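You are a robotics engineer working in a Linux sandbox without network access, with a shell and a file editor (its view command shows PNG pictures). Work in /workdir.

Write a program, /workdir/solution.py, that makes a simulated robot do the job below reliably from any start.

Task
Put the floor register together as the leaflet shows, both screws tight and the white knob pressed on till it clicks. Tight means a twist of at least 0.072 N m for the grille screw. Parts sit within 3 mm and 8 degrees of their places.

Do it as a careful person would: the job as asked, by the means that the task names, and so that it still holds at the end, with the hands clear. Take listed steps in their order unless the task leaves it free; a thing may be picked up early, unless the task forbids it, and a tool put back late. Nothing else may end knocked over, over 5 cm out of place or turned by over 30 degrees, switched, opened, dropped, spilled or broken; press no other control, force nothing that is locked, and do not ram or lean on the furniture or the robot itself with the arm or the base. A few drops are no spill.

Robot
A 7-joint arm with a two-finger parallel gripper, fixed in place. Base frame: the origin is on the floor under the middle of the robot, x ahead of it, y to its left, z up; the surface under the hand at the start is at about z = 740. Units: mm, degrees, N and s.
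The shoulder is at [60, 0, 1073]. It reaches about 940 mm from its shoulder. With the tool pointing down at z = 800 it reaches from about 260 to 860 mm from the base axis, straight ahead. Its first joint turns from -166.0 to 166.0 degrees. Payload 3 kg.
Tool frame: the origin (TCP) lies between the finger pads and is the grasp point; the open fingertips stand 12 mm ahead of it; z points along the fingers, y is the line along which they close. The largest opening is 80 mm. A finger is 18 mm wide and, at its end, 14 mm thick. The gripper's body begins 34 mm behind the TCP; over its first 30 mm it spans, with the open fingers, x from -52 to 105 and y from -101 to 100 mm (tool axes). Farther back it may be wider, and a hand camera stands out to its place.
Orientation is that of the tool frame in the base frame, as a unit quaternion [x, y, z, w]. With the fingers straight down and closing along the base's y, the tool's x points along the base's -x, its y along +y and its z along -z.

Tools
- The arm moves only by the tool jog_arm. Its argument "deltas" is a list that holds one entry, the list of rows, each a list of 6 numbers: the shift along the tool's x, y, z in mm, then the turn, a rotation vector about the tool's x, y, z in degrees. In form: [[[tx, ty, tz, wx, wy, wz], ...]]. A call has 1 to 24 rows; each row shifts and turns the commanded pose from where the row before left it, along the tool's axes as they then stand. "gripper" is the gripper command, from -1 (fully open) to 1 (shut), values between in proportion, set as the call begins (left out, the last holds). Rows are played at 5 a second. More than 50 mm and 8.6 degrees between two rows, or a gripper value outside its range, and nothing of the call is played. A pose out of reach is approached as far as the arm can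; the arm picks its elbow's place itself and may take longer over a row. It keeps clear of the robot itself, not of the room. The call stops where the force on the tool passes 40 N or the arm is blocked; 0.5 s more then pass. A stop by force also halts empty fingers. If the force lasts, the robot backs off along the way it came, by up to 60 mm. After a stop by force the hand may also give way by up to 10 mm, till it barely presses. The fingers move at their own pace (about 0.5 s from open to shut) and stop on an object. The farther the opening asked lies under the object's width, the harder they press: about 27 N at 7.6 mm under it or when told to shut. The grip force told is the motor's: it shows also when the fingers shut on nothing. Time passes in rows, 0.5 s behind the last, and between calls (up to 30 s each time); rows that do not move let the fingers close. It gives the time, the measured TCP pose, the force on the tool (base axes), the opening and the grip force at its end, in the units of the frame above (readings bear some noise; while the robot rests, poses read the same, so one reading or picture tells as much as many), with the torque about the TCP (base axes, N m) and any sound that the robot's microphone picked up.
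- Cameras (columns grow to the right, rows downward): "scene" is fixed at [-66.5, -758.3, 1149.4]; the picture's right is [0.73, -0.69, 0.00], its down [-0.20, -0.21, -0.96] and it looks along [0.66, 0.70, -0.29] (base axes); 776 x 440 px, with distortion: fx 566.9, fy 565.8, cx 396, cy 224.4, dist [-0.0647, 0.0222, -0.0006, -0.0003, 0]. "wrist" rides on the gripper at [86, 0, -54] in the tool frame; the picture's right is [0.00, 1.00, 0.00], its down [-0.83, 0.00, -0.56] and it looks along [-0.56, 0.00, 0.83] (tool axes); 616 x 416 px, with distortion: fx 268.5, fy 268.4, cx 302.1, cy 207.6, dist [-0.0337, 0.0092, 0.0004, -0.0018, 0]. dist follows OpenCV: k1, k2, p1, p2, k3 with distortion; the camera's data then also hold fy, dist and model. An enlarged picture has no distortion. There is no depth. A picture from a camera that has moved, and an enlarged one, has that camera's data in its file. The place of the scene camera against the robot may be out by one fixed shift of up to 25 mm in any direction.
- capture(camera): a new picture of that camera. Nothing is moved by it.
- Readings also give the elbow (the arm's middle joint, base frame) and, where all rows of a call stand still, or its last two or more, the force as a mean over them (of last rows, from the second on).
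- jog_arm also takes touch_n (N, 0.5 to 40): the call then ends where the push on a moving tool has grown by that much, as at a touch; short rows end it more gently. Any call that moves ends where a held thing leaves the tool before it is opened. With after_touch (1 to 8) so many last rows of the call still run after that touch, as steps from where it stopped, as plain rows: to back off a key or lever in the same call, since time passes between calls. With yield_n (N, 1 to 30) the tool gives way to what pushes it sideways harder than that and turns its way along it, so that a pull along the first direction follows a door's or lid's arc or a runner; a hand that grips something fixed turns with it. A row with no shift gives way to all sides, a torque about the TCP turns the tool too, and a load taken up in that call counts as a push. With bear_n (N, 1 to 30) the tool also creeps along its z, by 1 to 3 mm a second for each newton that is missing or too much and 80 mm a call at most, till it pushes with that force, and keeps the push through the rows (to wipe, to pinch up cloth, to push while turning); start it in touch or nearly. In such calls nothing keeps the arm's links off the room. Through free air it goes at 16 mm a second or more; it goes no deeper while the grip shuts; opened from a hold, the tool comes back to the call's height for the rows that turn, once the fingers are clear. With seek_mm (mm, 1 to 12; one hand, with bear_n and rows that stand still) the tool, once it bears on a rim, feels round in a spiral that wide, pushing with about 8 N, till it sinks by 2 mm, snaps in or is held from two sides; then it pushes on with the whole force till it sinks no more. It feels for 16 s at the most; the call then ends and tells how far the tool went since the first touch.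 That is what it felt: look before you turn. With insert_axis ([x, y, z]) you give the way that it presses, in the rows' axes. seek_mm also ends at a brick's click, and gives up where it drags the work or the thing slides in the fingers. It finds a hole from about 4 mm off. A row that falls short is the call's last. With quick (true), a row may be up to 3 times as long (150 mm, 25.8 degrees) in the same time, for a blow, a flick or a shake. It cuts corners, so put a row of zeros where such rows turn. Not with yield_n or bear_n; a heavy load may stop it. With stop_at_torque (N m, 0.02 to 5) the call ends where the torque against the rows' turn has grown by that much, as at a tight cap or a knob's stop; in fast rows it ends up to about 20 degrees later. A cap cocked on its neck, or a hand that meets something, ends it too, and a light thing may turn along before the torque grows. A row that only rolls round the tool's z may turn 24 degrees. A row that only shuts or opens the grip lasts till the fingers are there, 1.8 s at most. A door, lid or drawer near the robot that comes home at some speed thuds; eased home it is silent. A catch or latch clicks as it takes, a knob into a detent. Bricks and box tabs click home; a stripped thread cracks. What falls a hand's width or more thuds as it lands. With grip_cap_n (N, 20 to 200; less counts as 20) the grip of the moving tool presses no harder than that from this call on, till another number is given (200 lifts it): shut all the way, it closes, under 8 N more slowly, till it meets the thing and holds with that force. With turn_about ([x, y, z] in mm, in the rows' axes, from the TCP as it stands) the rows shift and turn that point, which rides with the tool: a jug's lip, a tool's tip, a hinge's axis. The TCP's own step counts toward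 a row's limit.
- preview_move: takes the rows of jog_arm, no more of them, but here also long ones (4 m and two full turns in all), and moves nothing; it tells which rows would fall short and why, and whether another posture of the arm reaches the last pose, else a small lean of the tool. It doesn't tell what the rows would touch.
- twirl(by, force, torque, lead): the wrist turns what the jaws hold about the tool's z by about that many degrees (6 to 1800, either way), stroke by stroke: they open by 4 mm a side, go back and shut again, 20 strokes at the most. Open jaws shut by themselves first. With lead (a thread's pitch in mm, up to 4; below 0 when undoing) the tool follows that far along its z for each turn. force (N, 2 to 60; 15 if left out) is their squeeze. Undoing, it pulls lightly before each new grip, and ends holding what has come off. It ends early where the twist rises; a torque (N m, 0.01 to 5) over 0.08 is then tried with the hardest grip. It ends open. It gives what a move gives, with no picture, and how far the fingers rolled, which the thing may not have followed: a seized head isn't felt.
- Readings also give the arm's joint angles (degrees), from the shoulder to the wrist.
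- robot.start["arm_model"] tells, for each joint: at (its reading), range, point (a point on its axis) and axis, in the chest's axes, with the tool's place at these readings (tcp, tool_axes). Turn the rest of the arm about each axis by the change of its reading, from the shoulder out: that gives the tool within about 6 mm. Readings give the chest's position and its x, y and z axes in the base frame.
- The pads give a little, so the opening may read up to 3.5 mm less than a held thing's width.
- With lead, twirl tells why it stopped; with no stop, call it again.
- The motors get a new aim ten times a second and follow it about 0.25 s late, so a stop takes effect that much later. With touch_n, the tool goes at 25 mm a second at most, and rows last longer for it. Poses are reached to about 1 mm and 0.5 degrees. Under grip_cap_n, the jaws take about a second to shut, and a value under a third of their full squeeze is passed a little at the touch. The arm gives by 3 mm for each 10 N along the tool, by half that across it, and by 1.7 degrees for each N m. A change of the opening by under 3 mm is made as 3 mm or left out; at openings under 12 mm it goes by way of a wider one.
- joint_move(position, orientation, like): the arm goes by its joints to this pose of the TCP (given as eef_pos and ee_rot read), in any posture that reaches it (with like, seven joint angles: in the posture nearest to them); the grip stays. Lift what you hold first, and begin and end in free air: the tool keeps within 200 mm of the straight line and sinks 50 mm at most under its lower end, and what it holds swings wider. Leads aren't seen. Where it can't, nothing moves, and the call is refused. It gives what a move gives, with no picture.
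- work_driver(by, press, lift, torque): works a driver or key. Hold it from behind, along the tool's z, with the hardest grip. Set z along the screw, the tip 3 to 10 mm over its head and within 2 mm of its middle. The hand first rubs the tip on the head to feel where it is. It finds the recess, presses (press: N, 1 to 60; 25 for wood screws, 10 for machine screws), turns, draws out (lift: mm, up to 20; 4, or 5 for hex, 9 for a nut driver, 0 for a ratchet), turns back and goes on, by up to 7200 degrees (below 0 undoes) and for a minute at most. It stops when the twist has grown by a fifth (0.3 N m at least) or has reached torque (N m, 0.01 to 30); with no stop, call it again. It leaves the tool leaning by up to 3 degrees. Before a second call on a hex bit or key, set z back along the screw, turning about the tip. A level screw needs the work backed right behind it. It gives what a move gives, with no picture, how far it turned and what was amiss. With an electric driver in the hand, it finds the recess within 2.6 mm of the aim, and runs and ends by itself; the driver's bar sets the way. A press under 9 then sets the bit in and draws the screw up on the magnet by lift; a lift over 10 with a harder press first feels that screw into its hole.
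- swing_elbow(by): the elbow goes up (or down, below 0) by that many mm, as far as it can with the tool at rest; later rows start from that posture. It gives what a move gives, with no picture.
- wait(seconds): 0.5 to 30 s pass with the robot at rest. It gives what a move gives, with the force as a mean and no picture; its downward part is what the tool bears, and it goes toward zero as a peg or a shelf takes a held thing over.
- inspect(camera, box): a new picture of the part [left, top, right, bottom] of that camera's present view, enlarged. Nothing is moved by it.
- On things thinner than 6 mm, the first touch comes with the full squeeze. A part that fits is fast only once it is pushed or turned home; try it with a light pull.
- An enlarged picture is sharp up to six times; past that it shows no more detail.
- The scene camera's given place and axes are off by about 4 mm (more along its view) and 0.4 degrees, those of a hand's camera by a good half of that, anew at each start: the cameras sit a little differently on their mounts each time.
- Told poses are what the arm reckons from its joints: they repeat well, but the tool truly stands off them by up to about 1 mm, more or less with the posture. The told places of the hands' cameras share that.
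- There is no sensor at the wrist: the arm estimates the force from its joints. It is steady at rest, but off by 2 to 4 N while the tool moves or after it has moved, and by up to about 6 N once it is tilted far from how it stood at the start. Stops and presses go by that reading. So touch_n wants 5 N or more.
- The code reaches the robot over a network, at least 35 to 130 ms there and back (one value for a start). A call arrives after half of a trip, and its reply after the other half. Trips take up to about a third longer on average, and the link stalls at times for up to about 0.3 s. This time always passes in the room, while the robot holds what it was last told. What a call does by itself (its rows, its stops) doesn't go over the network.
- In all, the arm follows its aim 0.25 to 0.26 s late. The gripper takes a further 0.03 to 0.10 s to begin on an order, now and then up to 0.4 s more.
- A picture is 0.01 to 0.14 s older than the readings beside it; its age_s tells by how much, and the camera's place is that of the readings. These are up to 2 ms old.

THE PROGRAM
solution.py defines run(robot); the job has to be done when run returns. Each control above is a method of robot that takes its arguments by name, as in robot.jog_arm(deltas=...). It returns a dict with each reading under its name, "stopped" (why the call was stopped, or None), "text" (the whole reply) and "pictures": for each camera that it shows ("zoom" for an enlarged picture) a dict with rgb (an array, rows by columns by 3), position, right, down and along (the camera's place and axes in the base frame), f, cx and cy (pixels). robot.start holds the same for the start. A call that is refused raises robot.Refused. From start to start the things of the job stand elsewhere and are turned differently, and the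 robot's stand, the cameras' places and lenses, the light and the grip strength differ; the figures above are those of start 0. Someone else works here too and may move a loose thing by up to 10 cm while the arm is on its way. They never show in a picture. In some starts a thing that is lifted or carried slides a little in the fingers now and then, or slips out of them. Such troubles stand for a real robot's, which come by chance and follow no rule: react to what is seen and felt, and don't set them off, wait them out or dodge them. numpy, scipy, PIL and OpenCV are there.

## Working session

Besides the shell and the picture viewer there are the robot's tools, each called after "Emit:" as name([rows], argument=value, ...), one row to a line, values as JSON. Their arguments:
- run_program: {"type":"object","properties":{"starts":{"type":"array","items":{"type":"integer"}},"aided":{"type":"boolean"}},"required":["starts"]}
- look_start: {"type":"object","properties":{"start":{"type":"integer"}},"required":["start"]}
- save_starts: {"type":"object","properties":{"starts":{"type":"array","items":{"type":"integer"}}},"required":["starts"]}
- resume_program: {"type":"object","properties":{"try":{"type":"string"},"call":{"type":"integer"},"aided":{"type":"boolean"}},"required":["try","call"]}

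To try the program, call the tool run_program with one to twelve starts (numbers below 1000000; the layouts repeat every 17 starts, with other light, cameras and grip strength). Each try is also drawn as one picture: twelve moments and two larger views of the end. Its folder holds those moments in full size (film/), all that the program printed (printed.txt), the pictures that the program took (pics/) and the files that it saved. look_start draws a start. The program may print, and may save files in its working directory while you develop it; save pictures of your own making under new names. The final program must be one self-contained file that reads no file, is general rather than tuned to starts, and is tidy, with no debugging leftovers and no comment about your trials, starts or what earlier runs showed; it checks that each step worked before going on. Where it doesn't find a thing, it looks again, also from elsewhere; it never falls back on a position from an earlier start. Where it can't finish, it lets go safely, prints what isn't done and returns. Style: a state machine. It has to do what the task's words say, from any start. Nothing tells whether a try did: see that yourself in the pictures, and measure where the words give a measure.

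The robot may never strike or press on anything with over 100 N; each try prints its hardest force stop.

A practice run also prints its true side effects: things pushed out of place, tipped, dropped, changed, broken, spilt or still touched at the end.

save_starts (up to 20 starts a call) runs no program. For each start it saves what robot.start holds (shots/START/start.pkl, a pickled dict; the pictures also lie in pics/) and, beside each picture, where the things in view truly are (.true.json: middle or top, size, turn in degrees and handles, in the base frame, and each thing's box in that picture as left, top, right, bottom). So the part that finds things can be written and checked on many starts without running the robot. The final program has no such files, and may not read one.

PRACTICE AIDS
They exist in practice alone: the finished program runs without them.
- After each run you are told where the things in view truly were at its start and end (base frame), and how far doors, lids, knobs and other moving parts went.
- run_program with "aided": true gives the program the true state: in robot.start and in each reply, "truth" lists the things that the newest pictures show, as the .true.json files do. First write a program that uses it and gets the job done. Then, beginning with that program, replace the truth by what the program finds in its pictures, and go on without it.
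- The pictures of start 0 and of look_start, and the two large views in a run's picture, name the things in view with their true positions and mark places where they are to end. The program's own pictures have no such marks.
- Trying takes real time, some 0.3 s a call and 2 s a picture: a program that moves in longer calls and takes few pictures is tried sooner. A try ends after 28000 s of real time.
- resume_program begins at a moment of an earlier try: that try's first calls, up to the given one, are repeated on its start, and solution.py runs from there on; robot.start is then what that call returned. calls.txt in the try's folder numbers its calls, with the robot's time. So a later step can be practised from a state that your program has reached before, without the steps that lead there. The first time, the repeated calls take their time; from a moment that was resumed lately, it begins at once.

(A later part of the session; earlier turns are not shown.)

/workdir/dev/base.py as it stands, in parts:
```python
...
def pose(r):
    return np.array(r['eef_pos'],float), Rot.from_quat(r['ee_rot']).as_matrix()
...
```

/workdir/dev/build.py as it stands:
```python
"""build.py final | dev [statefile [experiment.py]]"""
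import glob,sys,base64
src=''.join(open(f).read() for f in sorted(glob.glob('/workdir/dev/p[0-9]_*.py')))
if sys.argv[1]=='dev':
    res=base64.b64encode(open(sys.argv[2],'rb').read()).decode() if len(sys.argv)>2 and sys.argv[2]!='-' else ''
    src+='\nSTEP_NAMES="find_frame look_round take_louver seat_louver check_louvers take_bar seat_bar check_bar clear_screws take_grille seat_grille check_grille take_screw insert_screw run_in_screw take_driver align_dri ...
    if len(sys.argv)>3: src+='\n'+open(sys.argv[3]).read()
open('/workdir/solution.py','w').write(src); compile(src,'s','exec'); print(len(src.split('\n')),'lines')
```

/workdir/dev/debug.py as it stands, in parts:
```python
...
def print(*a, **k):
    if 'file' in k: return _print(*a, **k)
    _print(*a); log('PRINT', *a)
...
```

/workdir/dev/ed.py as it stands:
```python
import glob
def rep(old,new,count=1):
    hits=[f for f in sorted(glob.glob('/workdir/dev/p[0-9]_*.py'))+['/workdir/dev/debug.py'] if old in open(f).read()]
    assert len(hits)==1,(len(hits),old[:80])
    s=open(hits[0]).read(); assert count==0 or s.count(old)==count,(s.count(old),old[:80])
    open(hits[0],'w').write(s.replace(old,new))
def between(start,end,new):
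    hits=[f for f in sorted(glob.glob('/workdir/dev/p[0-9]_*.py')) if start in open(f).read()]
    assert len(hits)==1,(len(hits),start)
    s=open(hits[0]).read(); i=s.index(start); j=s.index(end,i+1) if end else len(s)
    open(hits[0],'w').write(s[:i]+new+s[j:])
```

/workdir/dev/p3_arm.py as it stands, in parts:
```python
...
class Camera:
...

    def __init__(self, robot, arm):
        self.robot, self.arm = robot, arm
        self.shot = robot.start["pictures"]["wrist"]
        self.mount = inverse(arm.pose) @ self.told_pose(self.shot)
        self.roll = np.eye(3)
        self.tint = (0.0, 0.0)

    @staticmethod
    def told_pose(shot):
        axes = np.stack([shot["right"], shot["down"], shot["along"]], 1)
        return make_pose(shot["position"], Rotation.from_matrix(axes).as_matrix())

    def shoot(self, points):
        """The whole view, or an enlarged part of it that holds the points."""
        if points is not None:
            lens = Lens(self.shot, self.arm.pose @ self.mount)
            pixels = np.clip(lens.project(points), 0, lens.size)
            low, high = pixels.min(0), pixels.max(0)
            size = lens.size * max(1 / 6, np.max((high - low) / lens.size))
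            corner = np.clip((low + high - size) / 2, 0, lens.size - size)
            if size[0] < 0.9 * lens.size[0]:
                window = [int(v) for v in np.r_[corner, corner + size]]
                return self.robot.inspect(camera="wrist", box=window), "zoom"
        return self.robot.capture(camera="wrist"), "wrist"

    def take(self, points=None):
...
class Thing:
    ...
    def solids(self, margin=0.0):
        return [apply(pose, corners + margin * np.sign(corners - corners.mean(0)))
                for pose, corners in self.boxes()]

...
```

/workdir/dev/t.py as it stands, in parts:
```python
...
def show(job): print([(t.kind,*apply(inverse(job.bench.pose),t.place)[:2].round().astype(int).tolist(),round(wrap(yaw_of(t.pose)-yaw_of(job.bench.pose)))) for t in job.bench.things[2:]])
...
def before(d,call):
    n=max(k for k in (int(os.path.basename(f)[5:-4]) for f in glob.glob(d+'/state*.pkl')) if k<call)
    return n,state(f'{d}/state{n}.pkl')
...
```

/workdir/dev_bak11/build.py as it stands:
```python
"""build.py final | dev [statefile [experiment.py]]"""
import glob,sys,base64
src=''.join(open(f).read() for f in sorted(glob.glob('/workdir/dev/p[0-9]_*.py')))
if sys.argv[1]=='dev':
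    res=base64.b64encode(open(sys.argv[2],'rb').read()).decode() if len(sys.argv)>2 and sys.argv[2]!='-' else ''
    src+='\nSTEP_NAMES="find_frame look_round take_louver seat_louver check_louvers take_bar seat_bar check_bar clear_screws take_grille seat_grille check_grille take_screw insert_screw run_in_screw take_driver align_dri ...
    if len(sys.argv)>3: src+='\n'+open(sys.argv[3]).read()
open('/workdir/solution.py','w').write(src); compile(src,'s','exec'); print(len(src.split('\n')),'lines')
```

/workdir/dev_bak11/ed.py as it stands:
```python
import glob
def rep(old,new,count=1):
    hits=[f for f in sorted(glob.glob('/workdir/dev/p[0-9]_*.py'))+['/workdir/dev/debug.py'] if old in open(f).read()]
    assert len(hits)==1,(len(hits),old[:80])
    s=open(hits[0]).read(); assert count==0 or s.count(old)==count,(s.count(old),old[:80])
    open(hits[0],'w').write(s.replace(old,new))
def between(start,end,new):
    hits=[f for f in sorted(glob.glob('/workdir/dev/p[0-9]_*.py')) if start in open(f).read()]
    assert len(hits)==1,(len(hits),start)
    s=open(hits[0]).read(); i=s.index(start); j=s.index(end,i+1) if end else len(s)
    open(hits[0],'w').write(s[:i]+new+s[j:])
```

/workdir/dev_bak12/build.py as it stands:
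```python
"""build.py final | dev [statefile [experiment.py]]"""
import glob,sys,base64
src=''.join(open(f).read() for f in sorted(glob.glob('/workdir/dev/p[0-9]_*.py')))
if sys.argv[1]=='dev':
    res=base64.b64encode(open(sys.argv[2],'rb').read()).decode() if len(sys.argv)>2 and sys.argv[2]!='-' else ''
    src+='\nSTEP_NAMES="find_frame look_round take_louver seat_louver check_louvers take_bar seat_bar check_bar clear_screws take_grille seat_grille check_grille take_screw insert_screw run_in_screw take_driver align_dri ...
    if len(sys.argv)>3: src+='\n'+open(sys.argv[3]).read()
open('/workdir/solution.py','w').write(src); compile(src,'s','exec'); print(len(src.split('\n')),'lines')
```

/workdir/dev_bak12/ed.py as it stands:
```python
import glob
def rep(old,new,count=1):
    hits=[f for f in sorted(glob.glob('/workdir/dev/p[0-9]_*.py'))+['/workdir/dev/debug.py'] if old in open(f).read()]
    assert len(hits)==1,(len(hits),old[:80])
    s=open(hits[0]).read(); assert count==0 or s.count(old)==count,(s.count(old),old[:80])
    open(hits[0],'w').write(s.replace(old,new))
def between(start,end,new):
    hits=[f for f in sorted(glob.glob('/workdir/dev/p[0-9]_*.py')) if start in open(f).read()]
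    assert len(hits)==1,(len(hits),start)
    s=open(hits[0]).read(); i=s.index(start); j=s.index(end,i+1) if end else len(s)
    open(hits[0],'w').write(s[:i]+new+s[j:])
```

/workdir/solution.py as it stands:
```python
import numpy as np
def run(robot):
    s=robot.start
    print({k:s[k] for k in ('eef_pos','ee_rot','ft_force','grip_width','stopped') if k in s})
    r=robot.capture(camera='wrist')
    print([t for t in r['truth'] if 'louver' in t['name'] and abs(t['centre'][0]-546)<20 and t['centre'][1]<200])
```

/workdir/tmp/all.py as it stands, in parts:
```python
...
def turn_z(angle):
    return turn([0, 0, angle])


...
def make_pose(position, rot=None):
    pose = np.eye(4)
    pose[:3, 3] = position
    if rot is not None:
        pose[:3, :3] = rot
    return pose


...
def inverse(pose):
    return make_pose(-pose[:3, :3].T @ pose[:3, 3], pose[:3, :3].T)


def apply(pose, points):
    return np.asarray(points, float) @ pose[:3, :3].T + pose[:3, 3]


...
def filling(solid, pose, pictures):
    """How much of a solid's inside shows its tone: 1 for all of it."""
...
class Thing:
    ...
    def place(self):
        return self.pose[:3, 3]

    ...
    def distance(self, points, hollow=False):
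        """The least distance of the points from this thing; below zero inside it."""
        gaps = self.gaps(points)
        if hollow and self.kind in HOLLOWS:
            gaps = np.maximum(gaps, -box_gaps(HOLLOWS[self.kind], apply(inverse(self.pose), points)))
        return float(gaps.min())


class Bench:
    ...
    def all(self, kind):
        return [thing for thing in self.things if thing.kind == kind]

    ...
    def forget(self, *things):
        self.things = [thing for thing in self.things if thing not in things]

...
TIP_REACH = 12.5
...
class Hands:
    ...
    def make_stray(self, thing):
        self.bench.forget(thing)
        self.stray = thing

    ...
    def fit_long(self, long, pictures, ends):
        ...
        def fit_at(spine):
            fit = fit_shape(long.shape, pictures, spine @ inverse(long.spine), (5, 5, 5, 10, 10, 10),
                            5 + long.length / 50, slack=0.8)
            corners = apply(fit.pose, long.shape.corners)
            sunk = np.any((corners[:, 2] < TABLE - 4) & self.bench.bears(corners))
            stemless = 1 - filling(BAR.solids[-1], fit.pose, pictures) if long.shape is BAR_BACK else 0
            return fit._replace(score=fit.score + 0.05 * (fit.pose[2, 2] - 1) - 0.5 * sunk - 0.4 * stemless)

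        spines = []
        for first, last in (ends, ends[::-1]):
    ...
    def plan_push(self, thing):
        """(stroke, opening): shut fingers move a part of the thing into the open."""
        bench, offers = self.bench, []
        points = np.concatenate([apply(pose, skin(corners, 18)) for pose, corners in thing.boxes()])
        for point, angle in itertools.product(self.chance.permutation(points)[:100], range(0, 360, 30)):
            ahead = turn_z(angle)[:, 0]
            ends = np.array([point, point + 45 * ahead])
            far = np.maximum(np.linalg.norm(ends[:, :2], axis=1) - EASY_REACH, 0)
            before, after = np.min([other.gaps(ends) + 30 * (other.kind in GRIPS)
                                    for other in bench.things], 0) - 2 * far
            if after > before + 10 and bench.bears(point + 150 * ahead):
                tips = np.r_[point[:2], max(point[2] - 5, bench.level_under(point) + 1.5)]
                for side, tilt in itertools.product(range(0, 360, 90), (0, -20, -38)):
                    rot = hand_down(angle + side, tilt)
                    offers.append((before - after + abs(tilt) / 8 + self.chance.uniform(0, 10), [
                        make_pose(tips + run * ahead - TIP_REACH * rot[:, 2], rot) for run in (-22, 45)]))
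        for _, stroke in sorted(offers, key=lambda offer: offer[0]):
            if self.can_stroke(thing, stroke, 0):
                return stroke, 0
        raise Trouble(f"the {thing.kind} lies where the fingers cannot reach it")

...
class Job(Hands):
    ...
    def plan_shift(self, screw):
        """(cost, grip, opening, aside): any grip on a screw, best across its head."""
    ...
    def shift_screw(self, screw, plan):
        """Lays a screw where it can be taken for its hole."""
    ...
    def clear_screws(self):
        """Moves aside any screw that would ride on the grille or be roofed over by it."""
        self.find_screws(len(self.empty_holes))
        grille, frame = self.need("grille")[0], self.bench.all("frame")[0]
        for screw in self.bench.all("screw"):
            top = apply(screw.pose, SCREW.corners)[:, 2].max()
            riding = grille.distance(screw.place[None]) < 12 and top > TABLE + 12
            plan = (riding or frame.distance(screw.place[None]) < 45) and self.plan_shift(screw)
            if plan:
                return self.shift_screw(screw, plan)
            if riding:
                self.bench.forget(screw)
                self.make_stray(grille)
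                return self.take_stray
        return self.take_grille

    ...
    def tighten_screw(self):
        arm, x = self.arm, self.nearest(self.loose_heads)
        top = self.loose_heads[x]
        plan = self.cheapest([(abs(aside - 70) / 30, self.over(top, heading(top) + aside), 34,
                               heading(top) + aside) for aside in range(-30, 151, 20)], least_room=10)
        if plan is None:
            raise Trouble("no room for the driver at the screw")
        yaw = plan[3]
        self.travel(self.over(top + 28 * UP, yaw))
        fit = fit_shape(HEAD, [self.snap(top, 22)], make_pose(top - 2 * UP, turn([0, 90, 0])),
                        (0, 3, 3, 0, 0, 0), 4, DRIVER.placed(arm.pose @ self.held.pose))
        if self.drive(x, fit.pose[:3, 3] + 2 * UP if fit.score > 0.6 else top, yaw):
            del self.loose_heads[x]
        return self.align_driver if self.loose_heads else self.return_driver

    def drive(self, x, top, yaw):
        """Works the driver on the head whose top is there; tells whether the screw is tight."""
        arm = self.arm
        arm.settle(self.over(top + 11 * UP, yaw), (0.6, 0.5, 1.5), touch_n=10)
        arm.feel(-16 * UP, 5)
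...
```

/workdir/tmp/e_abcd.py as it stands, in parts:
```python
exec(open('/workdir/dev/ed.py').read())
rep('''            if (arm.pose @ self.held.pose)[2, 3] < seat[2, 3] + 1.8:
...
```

```bash
cd /workdir && cat > tmp/e_abcd2.py <<'EOF'
exec(open('/workdir/dev/ed.py').read())
rep('''            stemless = 1 - filling(BAR.solids[-1], fit.pose, pictures) if long.shape is BAR_BACK else 0
            return fit._replace(score=fit.score + 0.05 * (fit.pose[2, 2] - 1) - 0.5 * sunk - 0.4 * stemless)
''','''            return fit._replace(score=fit.score + 0.05 * (fit.pose[2, 2] - 1) - 0.5 * sunk
                                - self.lacking(long.shape, fit.pose, pictures))
''')
rep('''    @staticmethod
    def fork_evidence(''','''    @staticmethod
    def lacking(shape, pose, pictures):
        """What a fit loses where the tie bar's stem or the louver's rod does not show."""
        if shape is BAR_BACK:
            return 0.4 * (1 - filling(BAR.solids[-1], pose, pictures))
        if shape is LOUVER:
            return max(0, 0.5 - max(filling(LOUVER.solids[0], pose, [picture]) for picture in pictures))
        return 0

    @staticmethod
    def fork_evidence(''')
rep('''            del self.loose_heads[x]
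        return self.align_driver if self.loose_heads else self.return_driver
''','''            del self.loose_heads[x]
        else:
            self.held.setbacks += 1
        # A driver that keeps failing, or has slid to the narrow end of its handle, is taken anew.
        well_held = self.held.setbacks < 2 and arm.width > 29
        return self.align_driver if self.loose_heads and well_held else self.return_driver
''')
EOF
python3 tmp/e_abcd2.py; python3 tmp/ph.py 2>&1 | tail -14; grep -n "grip_width\|def width\|self.width" dev/p3_arm.py; cat dev/p3_arm.py | sed -n 1,205p
```

```text
236 0.3 (array([ -63.9 , -242.87,   21.17]), array([-0.04,  1.  , -0.02]), [0.19, 0.22, 0.23], 10.166422615143688)
242 -0.05 (array([ -63.23, -180.66,   17.96]), array([ 0.32, -0.58,  0.75]), [0.3, 0.18, 0.18], 6.957921034146466)
154
0.27 dir/runs/060_start211 234 [-184.   94.   10.] [ 0.08 -0.65  0.76] [0.27, 0.0, 0.19] 99
0.31 dir/runs/060_start211 293 [-184.   93.   11.] [ 0.08 -0.67  0.74] [0.12, 0.0, 0.31] 99
0.33 dir/runs/067_start226 341 [-50. -37.   6.] [-0.08  0.01  1.  ] [0.28, 0.33, 0.18] 82.9
0.58 dir/runs/060_start211 126 [-190.  132.    5.] [-0.01  0.09 -1.  ] [0.58, 0.38, 0.54] 99
0.58 dir/runs/060_start211 265 [-189.  131.    6.] [-0.01  0.11 -0.99] [0.58, 0.36, 0.53] 99
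0.63 dir/runs/060_start211 325 [-275.   57.   -0.] [0.01 0.01 1.  ] [0.63, 0.51, 0.45] 99
0.63 dir/runs/060_start211 435 [-361.  149.    0.] [-0. -0.  1.] [0.63, 0.57, 0.49] 99
0.65 dir/runs/051_start180 175 [-90.   3.  14.] [0.2  0.11 0.97] [0.43, 0.65, 0.58] 81.6
nearest grille [-1.4, 0.0, 0.3, 1.0, 1.4, 7.7, 18.8, 27.3]
35:        self.width = float(reply["grip_width"])
139:        return self.width


# ---------------------------------------------------------------- arm and camera

def way(start, goal, step, turn_step=8.0, fewest=0.5):
    """Poses from start to goal; the hand turns the way that its last joint allows."""
    swing = hand_yaw(goal) - hand_yaw(start)
    if np.linalg.norm(offset(start, goal)[3:]) < 30:
        swing = wrap(swing)
    lean = turn_vector(start[:3, :3].T @ turn_z(-swing) @ goal[:3, :3])
    shift = goal[:3, 3] - start[:3, 3]
    count = math.ceil(max(np.linalg.norm(shift) / step, math.hypot(swing, np.linalg.norm(lean))
                          * (1.4 if abs(swing) > 5 < np.linalg.norm(lean) else 1) / turn_step, fewest))
    return [make_pose(start[:3, 3] + shift * share,
                      turn_z(swing * share) @ start[:3, :3] @ turn(lean * share))
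            for share in np.arange(1, count + 1) / count]


class Arm:
    """Moves the tool. pose is where it stands, aim where it was last sent."""

    def __init__(self, robot):
        self.robot = robot
        self.sounds = []
        self.take(robot.start)
        self.aim = self.pose
        self.wrist_range = robot.start["arm_model"]["range"][6]
        chest = np.array(robot.start["chest position"], float)
        self.shoulder = chest + robot.start["arm_model"]["point"][1] @ np.array(
            robot.start["chest axes"], float)

    def take(self, reply):
        self.reply = reply
        self.pose = make_pose(reply["eef_pos"], Rotation.from_quat(reply["ee_rot"]).as_matrix())
        self.width = float(reply["grip_width"])
        if reply.get("heard"):
            self.sounds.append(str(reply["heard"]))

    @property
    def height(self):
        return self.pose[2, 3] - TABLE

    def strain(self, pose):
        """0 for a pose that is easy to reach; above 1 for one that is likely out of reach."""
        fingers = pose[:3, 2]
        back = self.shoulder - (pose[:3, 3] - 207 * fingers)
        back -= 88 * unit(back - (back @ fingers) * fingers)
        stretch = np.linalg.norm(back)
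        twist = abs(hand_yaw(pose) - heading(pose[:3, 3]) - 45)
        slope = math.acos(min(1, (stretch ** 2 + 48200) / (786 * stretch))) + math.asin(back[2] / stretch)
        bend = math.degrees(slope + math.atan2(-fingers[:2] @ unit(back[:2]), -fingers[2]))
        return max(0, (stretch - 670) / 44, (300 - stretch) / 80, (twist - 125) / 31, (bend - 98) / 27)

    def shortfall(self, poses):
        """0 if the arm can run through the poses, 1 if it lags on the way, 2 if it misses the last."""
        picks = np.unique(np.linspace(len(poses) - 1, 0, 24).round().astype(int))
        stops = [self.aim] + [poses[pick] for pick in picks]
        rows = [offset(a, b).tolist() for a, b in zip(stops, stops[1:])]
        told = self.robot.preview_move(deltas=[rows]).get("would fall short")
        if not told:
            return 0
        return 2 if str(len(rows)) in re.findall(r"\d+", told.split("(")[0]) else 1

    def play(self, poses, **options):
        """Runs through the poses and tells why it stopped early, or None."""
        for first in range(0, len(poses), 24):
            chunk = [self.aim] + poses[first:first + 24]
            rows = [offset(a, b).tolist() for a, b in zip(chunk, chunk[1:])]
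            self.take(self.robot.jog_arm(deltas=[rows], **options))
            self.aim = chunk[-1]
            if self.reply["stopped"]:
                self.aim = self.pose
                return self.reply["stopped"]
        return None

    def rest(self, seconds=0.5):
        self.take(self.robot.wait(seconds=seconds))

    def go(self, *goals, step=40.0, turn_step=8.0, **options):
        """Through free air to the goals, one after the other."""
        poses = [self.aim]
        for goal in goals:
            poses += way(poses[-1], goal, step, turn_step)
        stopped = self.play(poses[1:] + poses[-1:] * 2, **options)
        if stopped:
            raise Trouble(f"the arm stopped: {stopped}")
        miss = offset(self.pose, self.aim)
        if np.linalg.norm(miss[:3]) > 5 or np.linalg.norm(miss[3:]) > 2.5:
            self.aim = self.pose
            if np.linalg.norm(miss[:3]) > 15 or np.linalg.norm(miss[3:]) > 5:
                raise OutOfReach("the arm did not reach its pose")

    def settle(self, goal, within=(0.7, 0.5, 0.8), tries=4, **options):
        """Goes to a near goal and corrects until the readings agree with it."""
        self.go(goal, step=10, **options)
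        for _ in range(tries):
            miss = offset(self.pose, goal)
            if np.all(np.abs(miss[:3]) < within) and np.linalg.norm(miss[3:]) < 0.4:
                break
            self.go(nudged(self.aim, miss), step=10, **options)

    def feel(self, shift, force=8.0, step=1.5):
        """Moves by shift unless the tool meets something; tells whether it did."""
        stopped = self.play(way(self.aim, shifted(self.aim, shift), step), touch_n=force)
        if stopped and self.slipped():
            raise Trouble(f"the arm stopped: {stopped}")
        return bool(stopped)

    def slipped(self):
        return "left the tool" in str(self.reply["stopped"])

    def do(self, control, **options):
        """Runs a control that moves the arm by itself, and gives what it told."""
        self.take(getattr(self.robot, control)(**options))
        self.aim = self.pose
        return self.reply["text"]

    def straighten(self, pose):
        """Goes by the joints to this pose, with the elbow up and the wrist untwisted."""
        self.do("joint_move", position=pose[:3, 3].tolist(),
                orientation=Rotation.from_matrix(pose[:3, :3]).as_quat().tolist(),
                like=[heading(pose[:3, 3]), 10, 0, 115, 0, 55, -45])

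    def twisted(self):
        return np.abs(self.reply["joint angles"])[[2, 4]].max() > 90

    def unwind(self):
        """Rolls the hand until its last joint is well clear of its stops."""
        excess = self.reply["joint angles"][6] - np.mean(self.wrist_range)
        roll = np.clip(excess, -100, 100) - excess
        self.play([nudged(self.aim, [0, 0, 0, 0, 0, roll * share])
                   for share in (0.2, 0.4, 0.6, 0.8, 1, 1, 1)])

    def rise(self, height, step=12.0):
        self.go(raised(self.aim, height), step=step)

    def grip(self, width):
        self.play([self.aim] * 3, gripper=float(np.clip(1 - width / 40, -1, 1)))
        return self.width


class Camera:
    """The wrist camera. mount is its pose in the tool's axes."""

    def __init__(self, robot, arm):
        self.robot, self.arm = robot, arm
        self.shot = robot.start["pictures"]["wrist"]
        self.mount = inverse(arm.pose) @ self.told_pose(self.shot)
        self.roll = np.eye(3)
        self.tint = (0.0, 0.0)

    @staticmethod
    def told_pose(shot):
        axes = np.stack([shot["right"], shot["down"], shot["along"]], 1)
        return make_pose(shot["position"], Rotation.from_matrix(axes).as_matrix())

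    def shoot(self, points):
        """The whole view, or an enlarged part of it that holds the points."""
        if points is not None:
            lens = Lens(self.shot, self.arm.pose @ self.mount)
            pixels = np.clip(lens.project(points), 0, lens.size)
            low, high = pixels.min(0), pixels.max(0)
            size = lens.size * max(1 / 6, np.max((high - low) / lens.size))
            corner = np.clip((low + high - size) / 2, 0, lens.size - size)
            if size[0] < 0.9 * lens.size[0]:
                window = [int(v) for v in np.r_[corner, corner + size]]
                return self.robot.inspect(camera="wrist", box=window), "zoom"
        return self.robot.capture(camera="wrist"), "wrist"

    def take(self, points=None):
        self.arm.rest()
        reply, name = self.shoot(points)
        shot, hand = reply["pictures"][name], self.arm.pose
        pose = make_pose(apply(hand, self.mount[:3, 3]), self.told_pose(shot)[:3, :3] @ self.roll)
        return Picture(shot, pose, self.tint,
                       [apply(hand, solid) for solid in finger_solids(self.arm.width)])

    def calibrate(self, least):
        """Finds the camera's place on the hand from the open fingertips; tells whether it did."""
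        width, mount = self.arm.width, self.mount
        picture = self.take(apply(self.arm.pose, box(14, width / 2 + 12, (-9, 17))))
        picture.pose, picture.hiders = np.eye(4), []

        def near_pads(points):
            points = apply(mount, points)
            return (np.abs(points[:, 1]) < width / 2 + 8) & (points[:, 2] > -6)

        tips = Shape(*[("dark", apply(inverse(mount), tip)) for tip in fingertips(width)],
                     sharp=near_pads)
        fit = best_fit(fit_shape(tips, [picture], make_pose(guess), (3, 3, 4, 0, 0, 0.3), 4, slack=0.25)
                       for guess in itertools.product((0, 3.5, -3.5), (0, 3.5, -3.5), (0, 6, -6)))
        if fit.score > least:
            self.mount = mount @ inverse(fit.pose)
            self.roll = self.roll @ fit.pose[:3, :3].T
        return fit.score > least

    def vantage(self, target, distance, yaw, elevation):
        """The hand's pose from which the camera looks at the target."""
        ahead = angle_between(self.mount[:3, 2], UP)
        rot = hand_down(yaw, 90 - ahead - elevation)
        return make_pose(target - rot @ (self.mount[:3, 3] + distance * self.mount[:3, 2]), rot)


# ---------------------------------------------------------------- the bench
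```

```bash
cd /workdir && head -c 1500 runs/068_start233/calls.txt; grep -h "work_driver" runs/068_start233/calls.txt | head; grep -h "work_driver" -A1 runs/067_start22[12]/log.txt | cut -c1-330 | head -12; sed -n 1,80p dev/debug.py
```

```text
1 1.4 s jog_arm
2 5.4 s jog_arm
3 6.5 s wait
4 6.5 s capture
5 9.2 s jog_arm
6 10.3 s wait
7 10.4 s inspect
8 12.1 s jog_arm
9 13.2 s wait
10 13.3 s inspect
11 13.5 s preview_move
12 15.5 s jog_arm
13 16.6 s wait
14 16.7 s capture
15 16.8 s preview_move
16 20.2 s jog_arm
17 21.3 s wait
18 21.4 s capture
19 21.5 s preview_move
20 26.9 s jog_arm
21 28.0 s wait
22 28.1 s capture
23 39.9 s preview_move
24 43.9 s jog_arm
25 45.0 s wait
26 45.0 s inspect
27 46.3 s jog_arm
28 49.5 s jog_arm
29 50.7 s jog_arm
30 52.1 s jog_arm
31 53.7 s jog_arm
32 54.0 s preview_move
33 58.8 s jog_arm
34 60.2 s jog_arm
35 61.3 s wait
36 61.4 s inspect
37 62.7 s jog_arm
38 63.9 s jog_arm
39 65.1 s jog_arm
40 68.5 s jog_arm
41 70.5 s jog_arm
42 72.0 s jog_arm
43 73.5 s jog_arm
44 74.9 s jog_arm
45 76.0 s wait
46 76.1 s inspect
47 76.4 s preview_move
48 81.8 s jog_arm
49 83.2 s jog_arm
50 84.3 s wait
51 84.4 s inspect
52 85.6 s jog_arm
53 88.8 s jog_arm
54 90.0 s jog_arm
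55 91.2 s jog_arm
56 92.4 s jog_arm
57 93.8 s jog_arm
58 95.4 s jog_arm
59 95.5 s preview_move
60 98.8 s jog_arm
61 100.1 s jog_arm
62 101.2 s wait
63 101.3 s inspect
64 102.6 s jog_arm
65 103.8 s jog_arm
66 107.2 s jog_arm
67 109.2 s jog_arm
68 110.6 s jog_arm
69 112.2 s jog_arm
70 113.6 s jog_arm
71 114.7 s wait
72 114.8 s inspect
73 115.0 s preview_move
74 118.2 s jog_arm
75 119.3 s wait
76 119.4 s inspect
77 120.6 s jog_arm
78 123.8 s jog_arm
79 125.0 s jog_arm
80 126.2 s jog_arm
81 127.6 s jog_arm
82 129.2 s jog_arm
83 129.4 s prev463 972.8 s work_driver
483 1050.3 s work_driver
[508 1073s]     work_driver {'by': 1800, 'press': 10, 'lift': 4, 'torque': 0.15} -> the twist has grown  [ 592.8 -113.6  976.9] F [ 1.  -1.6  0.4] w 31.6  ... torque: [0.16, 0.19, -0.14] | finger_force: 24.8 | joint angles: [10.3, 6.1, -22.4, 126.7, 2.5, 46.6, 12.7] | turned: 309.0 | stopped: the twist has grown
[508 1073s] tip height [-1.15  0.34  0.97]
--
[548 1194s]     work_driver {'by': 1800, 'press': 10, 'lift': 4, 'torque': 0.15} -> the twist has grown  [594.7 212.9 984.6] F [ 0.7 -2.8  0.3] w 31.6  ... torque: [-0.08, 0.04, -0.16] | finger_force: 23.6 | joint angles: [20.1, 9.7, 1.8, 119.8, -1.5, 49.4, 23.6] | turned: 300.0 | stopped: the twist has grown
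[548 1194s] tip height [1.16 1.26 0.76]
--
[556 1168s]     work_driver {'by': 1800, 'press': 10, 'lift': 4, 'torque': 0.15} -> it turns freely and follows no thread  [ 557.2 -107.9  982.5] F [ 1.7 -0.3 -2.8] w 31.4  ... torque: [0.12, 0.16, -0.03] | finger_force: 41.9 | joint angles: [15.4, 0.1, -27.2, 132.4, -2.0, 47.8, 74.5] | turned: 668.0 | stopped: it turns freely a
[556 1168s] tip height [10.62  6.93  5.39]
--
[574 1216s]     work_driver {'by': 1800, 'press': 10, 'lift': 4, 'torque': 0.15} -> the bit has left its recess  [ 544.9 -107.3 1004.1] F [ 1.6 -1.8 -1.1] w 24.1  ... torque: [0.23, 0.27, -0.15] | finger_force: 42.3 | joint angles: [-5.1, -3.0, -7.1, 132.3, -1.4, 52.5, 77.3] | turned: 131.0 | stopped: the bit has left its recess
[574 1216s] tip height [-4.36  5.44  2.46]
--


# ======== dev only
import io, os, pickle, base64, time, sys, traceback
np.set_printoptions(precision=2, suppress=True, linewidth=200)
DBG = dict(n=0, calls=0, t=0, truth={}, pics=0)
INJECT = {}; WILD = 0
INJ = dict(held=None, left=None, rng=np.random.default_rng())
def inject(f, kw):
    job = DBG.get('job'); held = job and job.held
    if not held or not INJECT: return None
    if held is not INJ['held']:
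        p, most, far = INJECT.get(held.kind, (0, 0, 0))
        INJ.update(held=held, left=INJ['rng'].uniform(15, far) if most > 0 and INJ['rng'].random() < p else None)
    if INJ['left'] is None or 'touch_n' in kw or 'gripper' in kw: return None
    rows = kw['deltas'][0]; run = np.cumsum(np.linalg.norm(np.array(rows)[:, :3], axis=1))
    if run[-1] < INJ['left']: INJ['left'] -= run[-1]; return None
    f(deltas=[rows[:int(np.argmax(run >= INJ['left'])) + 1]]); INJ['left'] = None
    g = INJ['rng']
    if g.random() < WILD:
        r = f(deltas=[[[0] * 6] * 2]); R = Rotation.from_quat(r['ee_rot']).as_matrix(); w = g.uniform(-1, 1, 3) * [45, 40, 0]
        f(deltas=[[[*(R.T @ UP * g.uniform(25, 40)), 0, 0, 0]] * 2 + [[0, 0, 0, *(w / 8)]] * 8]); DBG['calls'] += 2; log('WILD', w)
    p, most, far = INJECT[held.kind]; INJECT[held.kind] = (p, most - 1, far)
    f(deltas=[[[0] * 6] * 3], gripper=1 - (job.arm.width + 14) / 40); r = f(deltas=[[[0] * 6] * 3], gripper=1.0); DBG['calls'] += 2
    return dict(r, stopped='the held thing left the tool (injected)')
class Spy:
    def __init__(s, r): s.r = r; s.start = r.start; s.Refused = r.Refused
    def __getattr__(s, name):
        f = getattr(s.r, name)
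        def call(**kw):
            r = (inject(f, kw) if name == 'jog_arm' else None) or f(**kw); DBG['calls'] += 1; DBG['t'] = r.get('time_s', DBG['t'])
            if name in ('capture', 'inspect'): DBG['pics'] += 1
            if r.get('truth'): DBG['truth'] = r['truth']
            if r.get('stopped') or r.get('heard') or name in ('twirl', 'work_driver'):
                log('   ', name, {k: v for k, v in kw.items() if k != 'deltas'}, '->', r.get('stopped'), r.get('heard') or '', np.array(r['eef_pos']), 'F', np.array(r['ft_force']), 'w', r['grip_width'], r['text'].split('time_s')[0][:400] + ' ... ' + ' | '.join(l for l in r['text'].split('\n')[1:] if l.split(':')[0] not in ('eef_pos', 'ee_rot', 'ft_force', 'grip_width', 'elbow', 'chest position', 'chest axes')) if name != 'jog_arm' else '')
            return r
        return call
LOG = open('log.txt', 'w')
def log(*a):
    print(f"[{DBG['calls']} {DBG['t']:.0f}s]", *a, file=LOG, flush=True)
_print = print
def print(*a, **k):
    if 'file' in k: return _print(*a, **k)
    _print(*a); log('PRINT', *a)
_fit = fit_shape
PENDING = {}
def report_fit(who, f, shape, pictures, guess, hiders):
    name = next((k for k, v in globals().items() if v is shape), '?')
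    DBG['n'] += 1
    log(f"  fit#{DBG['n']} {name} {who} d", offset(guess, f.pose), f'score {f.score:.2f} n {f.count} at', f.pose[:3, 3], f'{yaw_of(f.pose):.1f}')
    if who not in ('find', 'find_leaflet', '<listcomp>'):
        ims = []
        for p in pictures:
            im = np.clip(np.exp(p.logs) - 6, 0, 255); im = (255 * (im / 255) ** 0.7).astype(np.uint8)[:, :, ::-1].copy()
            for tone, pts, px, n in shape.outline(p, f.pose, list(hiders)):
                for q in px: im[int(round(q[1])), int(round(q[0]))] = (0, 255, 0)
            ims.append(cv2.resize(im[::-1, ::-1], (616, 416)) if abs(im.shape[0] - 416) > 3 else np.pad(im[::-1, ::-1], ((0, 4), (0, 4), (0, 0)))[:416, :616])
        cv2.imwrite(f"fit{DBG['n']:03d}_{name}.jpg", np.hstack(ims), [1, 92])
def fit_shape(shape, pictures, guess, spread, reach, hiders=(), slack=0.4):
    f = _fit(shape, pictures, guess, spread, reach, hiders, slack); who = sys._getframe(1).f_code.co_name
    if who in QUIET: PENDING[id(f)] = (f, shape, pictures, guess, hiders)
    else: report_fit(who, f, shape, pictures, guess, hiders)
    return f
_best = best_fit
def best_fit(fits):
    fits = list(fits); f = _best(fits)
    who = sys._getframe(1).f_code.co_name; hit = [v for v in PENDING.values() if v[0].pose is f.pose]
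    if who == 'locate_knob' and PENDING: hit = [(f, KNOB_BODY, [v[2][0] for v in list(PENDING.values())[:3]], f.pose, ())]
    if hit: report_fit(who + str([round(float(g), 2) for g in sorted([g.score for g in fits], reverse=True)[:5]]), *hit[0])
    PENDING.clear(); return f
QUIET = ('<genexpr>', 'fit_at', 'locate_knob', 'fit_by_sight_lines')
_lk = Hands.locate_knob
def locate_knob(s, place):
    r = _lk(s, place); B = inverse(s.bench.pose); log('   locate_knob', apply(B, place), '->', None if r is None else (apply(B, r[:3, 3]), (B @ r)[:3, 2])); return r
Hands.locate_knob = locate_knob
_settle = Arm.settle
def settle(s, goal, *a, **k):
    c = DBG['calls']; _settle(s, goal, *a, **k); log('   settle', DBG['calls'] - c, 'miss', offset(s.pose, goal), 'aim', offset(s.pose, s.aim)[:3], 'j', np.array(s.reply['joint angles']).round())
Arm.settle = settle
_feel = Arm.feel
```

```bash
cd /workdir && grep -n "STEP\|SEARCH\|TROUBLE" runs/070_start234/log.txt | cut -c1-220 | sed -n 15,90p; cat runs/070_start234/printed.txt | head -30
```

```text
120:[172 265s] STEP take_louver
125:[181 279s] STEP seat_louver
135:[196 302s] STEP check_louvers
143:[200 308s] STEP take_bar
149:[214 329s] STEP seat_bar
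156:[226 350s] STEP check_bar
158:[230 356s] STEP clear_screws
167:[264 401s] TROUBLE clear_screws something is in the way of the screw
169:[266 405s] STEP find_stray
172:[278 418s] SEARCH screw [91.13 83.7   4.4 ] -> (array([91.08, 83.48,  4.4 ]), 'x', array([ 0.93,  0.32, -0.16]), 'z', array([0.15, 0.05, 0.99])) []
173:[278 418s] STEP check_bar
175:[282 423s] STEP clear_screws
180:[288 434s] TROUBLE clear_screws something is in the way of the screw
182:[290 438s] STEP find_stray
185:[302 451s] SEARCH screw [91.08 83.48  4.4 ] -> (array([91.08, 83.61,  4.13]), 'x', array([ 0.93,  0.32, -0.17]), 'z', array([0.16, 0.04, 0.99])) []
186:[302 451s] STEP check_bar
188:[306 456s] STEP clear_screws
193:[313 468s] TROUBLE clear_screws something is in the way of the screw
195:[315 472s] STEP find_stray
198:[327 486s] SEARCH screw [91.08 83.61  4.13] -> (array([91.22, 83.6 ,  4.12]), 'x', array([ 0.93,  0.32, -0.17]), 'z', array([0.16, 0.06, 0.98])) []
199:[327 486s] STEP check_bar
201:[331 490s] STEP clear_screws
202:[331 490s] STEP take_grille
208:[345 514s] STEP seat_grille
215:[355 529s] STEP check_grille
217:[359 535s] STEP take_screw
220:[368 548s] STEP push_stray
221:[368 548s] TROUBLE push_stray the screw lies where the fingers cannot reach it
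223:[370 556s] STEP find_stray
226:[382 572s] SEARCH screw [91.04 83.51  4.4 ] -> (array([91.25, 83.26,  5.14]), 'x', array([ 0.92,  0.32, -0.22]), 'z', array([0.18, 0.16, 0.97])) []
227:[382 572s] STEP check_grille
229:[386 578s] STEP take_screw
232:[394 588s] STEP push_stray
233:[394 588s] TROUBLE push_stray the screw lies where the fingers cannot reach it
235:[396 596s] STEP find_stray
238:[409 616s] SEARCH screw [91.25 83.51  4.4 ] -> (array([91.14, 83.41,  3.66]), 'x', array([ 0.94,  0.31, -0.13]), 'z', array([0.12, 0.03, 0.99])) []
239:[409 616s] STEP check_grille
241:[414 627s] STEP take_screw
244:[423 642s] STEP push_stray
245:[423 642s] TROUBLE push_stray the screw lies where the fingers cannot reach it
247:[425 651s] STEP find_stray
250:[439 673s] SEARCH screw [91.15 83.31  4.4 ] -> (array([91.15, 83.57,  3.51]), 'x', array([ 0.94,  0.31, -0.14]), 'z', array([0.14, 0.05, 0.99])) []
251:[439 673s] STEP check_grille
253:[443 680s] STEP take_screw
256:[452 692s] STEP push_stray
257:[452 692s] TROUBLE push_stray the screw lies where the fingers cannot reach it
259:[454 700s] STEP find_stray
262:[467 720s] SEARCH screw [91.07 83.63  4.4 ] -> (array([90.98, 83.34,  3.23]), 'x', array([ 0.94,  0.32, -0.16]), 'z', array([0.16, 0.02, 0.99])) []
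263:[467 720s] STEP check_grille
265:[472 729s] STEP take_screw
268:[481 743s] STEP push_stray
269:[481 743s] TROUBLE push_stray the screw lies where the fingers cannot reach it
271:[483 752s] STEP find_stray
274:[497 772s] SEARCH screw [91.22 83.46  4.4 ] -> (array([91.29, 83.58,  3.39]), 'x', array([ 0.94,  0.32, -0.13]), 'z', array([0.13, 0.03, 0.99])) []
275:[497 772s] STEP check_grille
277:[501 778s] STEP take_screw
280:[510 790s] STEP push_stray
281:[510 790s] TROUBLE push_stray the screw lies where the fingers cannot reach it
283:[512 798s] STEP find_stray
286:[524 815s] SEARCH screw [91.1  83.49  4.4 ] -> (array([91.29, 83.9 ,  3.54]), 'x', array([ 0.93,  0.31, -0.22]), 'z', array([0.21, 0.06, 0.98])) []
287:[524 815s] STEP check_grille
289:[528 822s] STEP take_screw
292:[536 832s] STEP push_stray
293:[536 832s] TROUBLE push_stray the screw lies where the fingers cannot reach it
295:[538 841s] STEP find_stray
298:[551 860s] SEARCH screw [91.36 83.84  4.4 ] -> (array([91.17, 83.44,  3.3 ]), 'x', array([ 0.94,  0.32, -0.15]), 'z', array([0.14, 0.04, 0.99])) []
299:[551 860s] STEP check_grille
301:[556 869s] STEP take_screw
304:[565 885s] STEP push_stray
308:[572 909s] STEP find_stray
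311:[585 925s] SEARCH screw [91.27 83.28  4.4 ] -> (array([149.15,  81.02,   4.43]), 'x', array([ 0.99, -0.06, -0.14]), 'z', array([0.14, 0.01, 0.99])) []
312:[585 925s] STEP check_grille
314:[589 931s] STEP take_screw
326:[614 973s] STEP find_stray
329:[626 986s] SEARCH screw [ 274.6  -124.97    3.73] -> (array([ 277.02, -126.  ,    4.43]), 'x', array([ 0.92, -0.36, -0.17]), 'z', array([ 0.16, -0.06,  0.99])) []
330:[626 986s] STEP check_grille
clear_screws: something is in the way of the screw
clear_screws: something is in the way of the screw
clear_screws: something is in the way of the screw
push_stray: the screw lies where the fingers cannot reach it
push_stray: the screw lies where the fingers cannot reach it
push_stray: the screw lies where the fingers cannot reach it
push_stray: the screw lies where the fingers cannot reach it
push_stray: the screw lies where the fingers cannot reach it
push_stray: the screw lies where the fingers cannot reach it
push_stray: the screw lies where the fingers cannot reach it
insert_screw: the arm stopped: stopped in row 24: the held thing left the tool; the commanded pose is now the measured one
calls 946 pics 145 sim 1852s real 1901s cpu 90s
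```

```bash
cd /workdir && cat > tmp/e_abcd3.py <<'EOF'
exec(open('/workdir/dev/ed.py').read())
rep('''        for point, angle in itertools.product(self.chance.permutation(points)[:100], range(0, 360, 30)):
            ahead = turn_z(angle)[:, 0]
            ends = np.array([point, point + 45 * ahead])
''','''        picks = self.chance.permutation(points)[:100]
        for point, angle, length in itertools.product(picks, range(0, 360, 30), (45, 75)):
            ahead = turn_z(angle)[:, 0]
            ends = np.array([point, point + length * ahead])
''')
rep('''                    offers.append((before - after + abs(tilt) / 8 + self.chance.uniform(0, 10), [
                        make_pose(tips + run * ahead - TIP_REACH * rot[:, 2], rot) for run in (-22, 45)]))
''','''                    cost = length + before - after + abs(tilt) / 8 + self.chance.uniform(0, 10)
                    offers.append((cost, [make_pose(tips + run * ahead - TIP_REACH * rot[:, 2], rot)
                                          for run in (-22, length)]))
''')
rep('''            plan = (riding or frame.distance(screw.place[None]) < 45) and self.plan_shift(screw)
            if plan:
                return self.shift_screw(screw, plan)
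            if riding:
                self.bench.forget(screw)
                self.make_stray(grille)
                return self.take_stray
''','''            roofed = frame.distance(screw.place[None]) < 45
            plan = (riding or roofed) and self.plan_shift(screw)
            if plan:
                return self.shift_screw(screw, plan)
            if riding:
                self.bench.forget(screw)
                self.make_stray(grille)
                return self.take_stray
            if roofed and screw.setbacks < 5:
                screw.setbacks += 1
                self.make_stray(screw)
                return self.push_stray
''')
EOF
python3 tmp/e_abcd3.py; ls runs/070_start234/state*.pkl | tr '\n' ' ' | cut -c1-900; cat > tmp/pp.py <<'EOF'
exec(open('/workdir/dev/t.py').read())
for n in (331,368):
    k,job=before('runs/070_start234',n+1); show(job)
    B=inverse(job.bench.pose)
    if job.stray is None:
        s=[t for t in job.bench.all('screw') if abs(apply(B,t.place)[0]-91)<10][0]; job.make_stray(s)
    for i in range(4):
        t=time.time()
        try:
            st,op=job.plan_push(job.stray); print(k,[apply(B@p,[0,0,12.5]).round() for p in st],(B@st[0])[:3,2],round(time.time()-t,1))
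        except Trouble as e: print(k,e,round(time.time()-t,1))
EOF
python3 tmp/pp.py
```

```text
runs/070_start234/state0.pkl runs/070_start234/state10.pkl runs/070_start234/state100.pkl runs/070_start234/state109.pkl runs/070_start234/state123.pkl runs/070_start234/state133.pkl runs/070_start234/state149.pkl runs/070_start234/state158.pkl runs/070_start234/state172.pkl runs/070_start234/state181.pkl runs/070_start234/state196.pkl runs/070_start234/state200.pkl runs/070_start234/state214.pkl runs/070_start234/state22.pkl runs/070_start234/state226.pkl runs/070_start234/state230.pkl runs/070_start234/state266.pkl runs/070_start234/state278.pkl runs/070_start234/state282.pkl runs/070_start234/state290.pkl runs/070_start234/state302.pkl runs/070_start234/state306.pkl runs/070_start234/state315.pkl runs/070_start234/state32.pkl runs/070_start234/state327.pkl runs/070_start234/state331.pkl runs/070_start234/state345.pkl runs/070_start234/state355.pkl runs/070_start234/state359.pkl runs/0
[('leaflet', -64, 169, 4), ('grille', 39, -164, 173), ('driver', 274, -202, -1), ('knob', 311, 228, 0), ('block', 290, -55, 0), ('fitted louver', 126, 0, 0), ('fitted louver', 84, 0, 0), ('fitted louver', -126, 0, 0), ('fitted louver', -84, 0, 0), ('fitted louver', -42, 0, 0), ('fitted louver', 0, 0, 0), ('fitted louver', 42, 0, 0), ('stand', 358, 56, 5), ('tie bar', 0, 0, 0), ('screw', 427, -148, -76), ('screw', 91, 84, 19)]
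331 [array([67., 87.,  4.]), array([164.,  87.,   4.])] [ 0.  0. -1.] 3.7
331 [array([65., 87.,  2.]), array([162.,  87.,   2.])] [ 0.  0. -1.] 4.0
331 [array([67., 87.,  4.]), array([164.,  87.,   4.])] [ 0.  0. -1.] 3.6
331 [array([65., 87.,  2.]), array([162.,  87.,   2.])] [ 0.  0. -1.] 3.8
[('leaflet', -64, 169, 4), ('driver', 274, -202, -1), ('knob', 311, 228, 0), ('block', 290, -55, 0), ('fitted louver', 126, 0, 0), ('fitted louver', 84, 0, 0), ('fitted louver', -126, 0, 0), ('fitted louver', -84, 0, 0), ('fitted louver', -42, 0, 0), ('fitted louver', 0, 0, 0), ('fitted louver', 42, 0, 0), ('stand', 358, 56, 5), ('tie bar', 0, 0, 0), ('screw', 427, -148, -76), ('grille', 0, -1, 0)]
368 [array([66., 87.,  4.]), array([163.,  87.,   4.])] [-0.   -0.34 -0.94] 3.8
368 [array([66., 87.,  4.]), array([163.,  87.,   4.])] [-0.   -0.34 -0.94] 3.4
368 [array([66., 87.,  4.]), array([163.,  87.,   4.])] [-0.   -0.34 -0.94] 3.6
368 [array([65., 87.,  2.]), array([162.,  87.,   2.])] [-0.   -0.34 -0.94] 3.8
```

```bash
cd /workdir && python3 dev/lint.py | grep -v "unused local"; python3 dev/build.py final && cp solution.py tmp/final_075.py
```

```text
used once: []
unknown attrs: {'TONES'}
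long lines 0 of 2775
2776 lines
```

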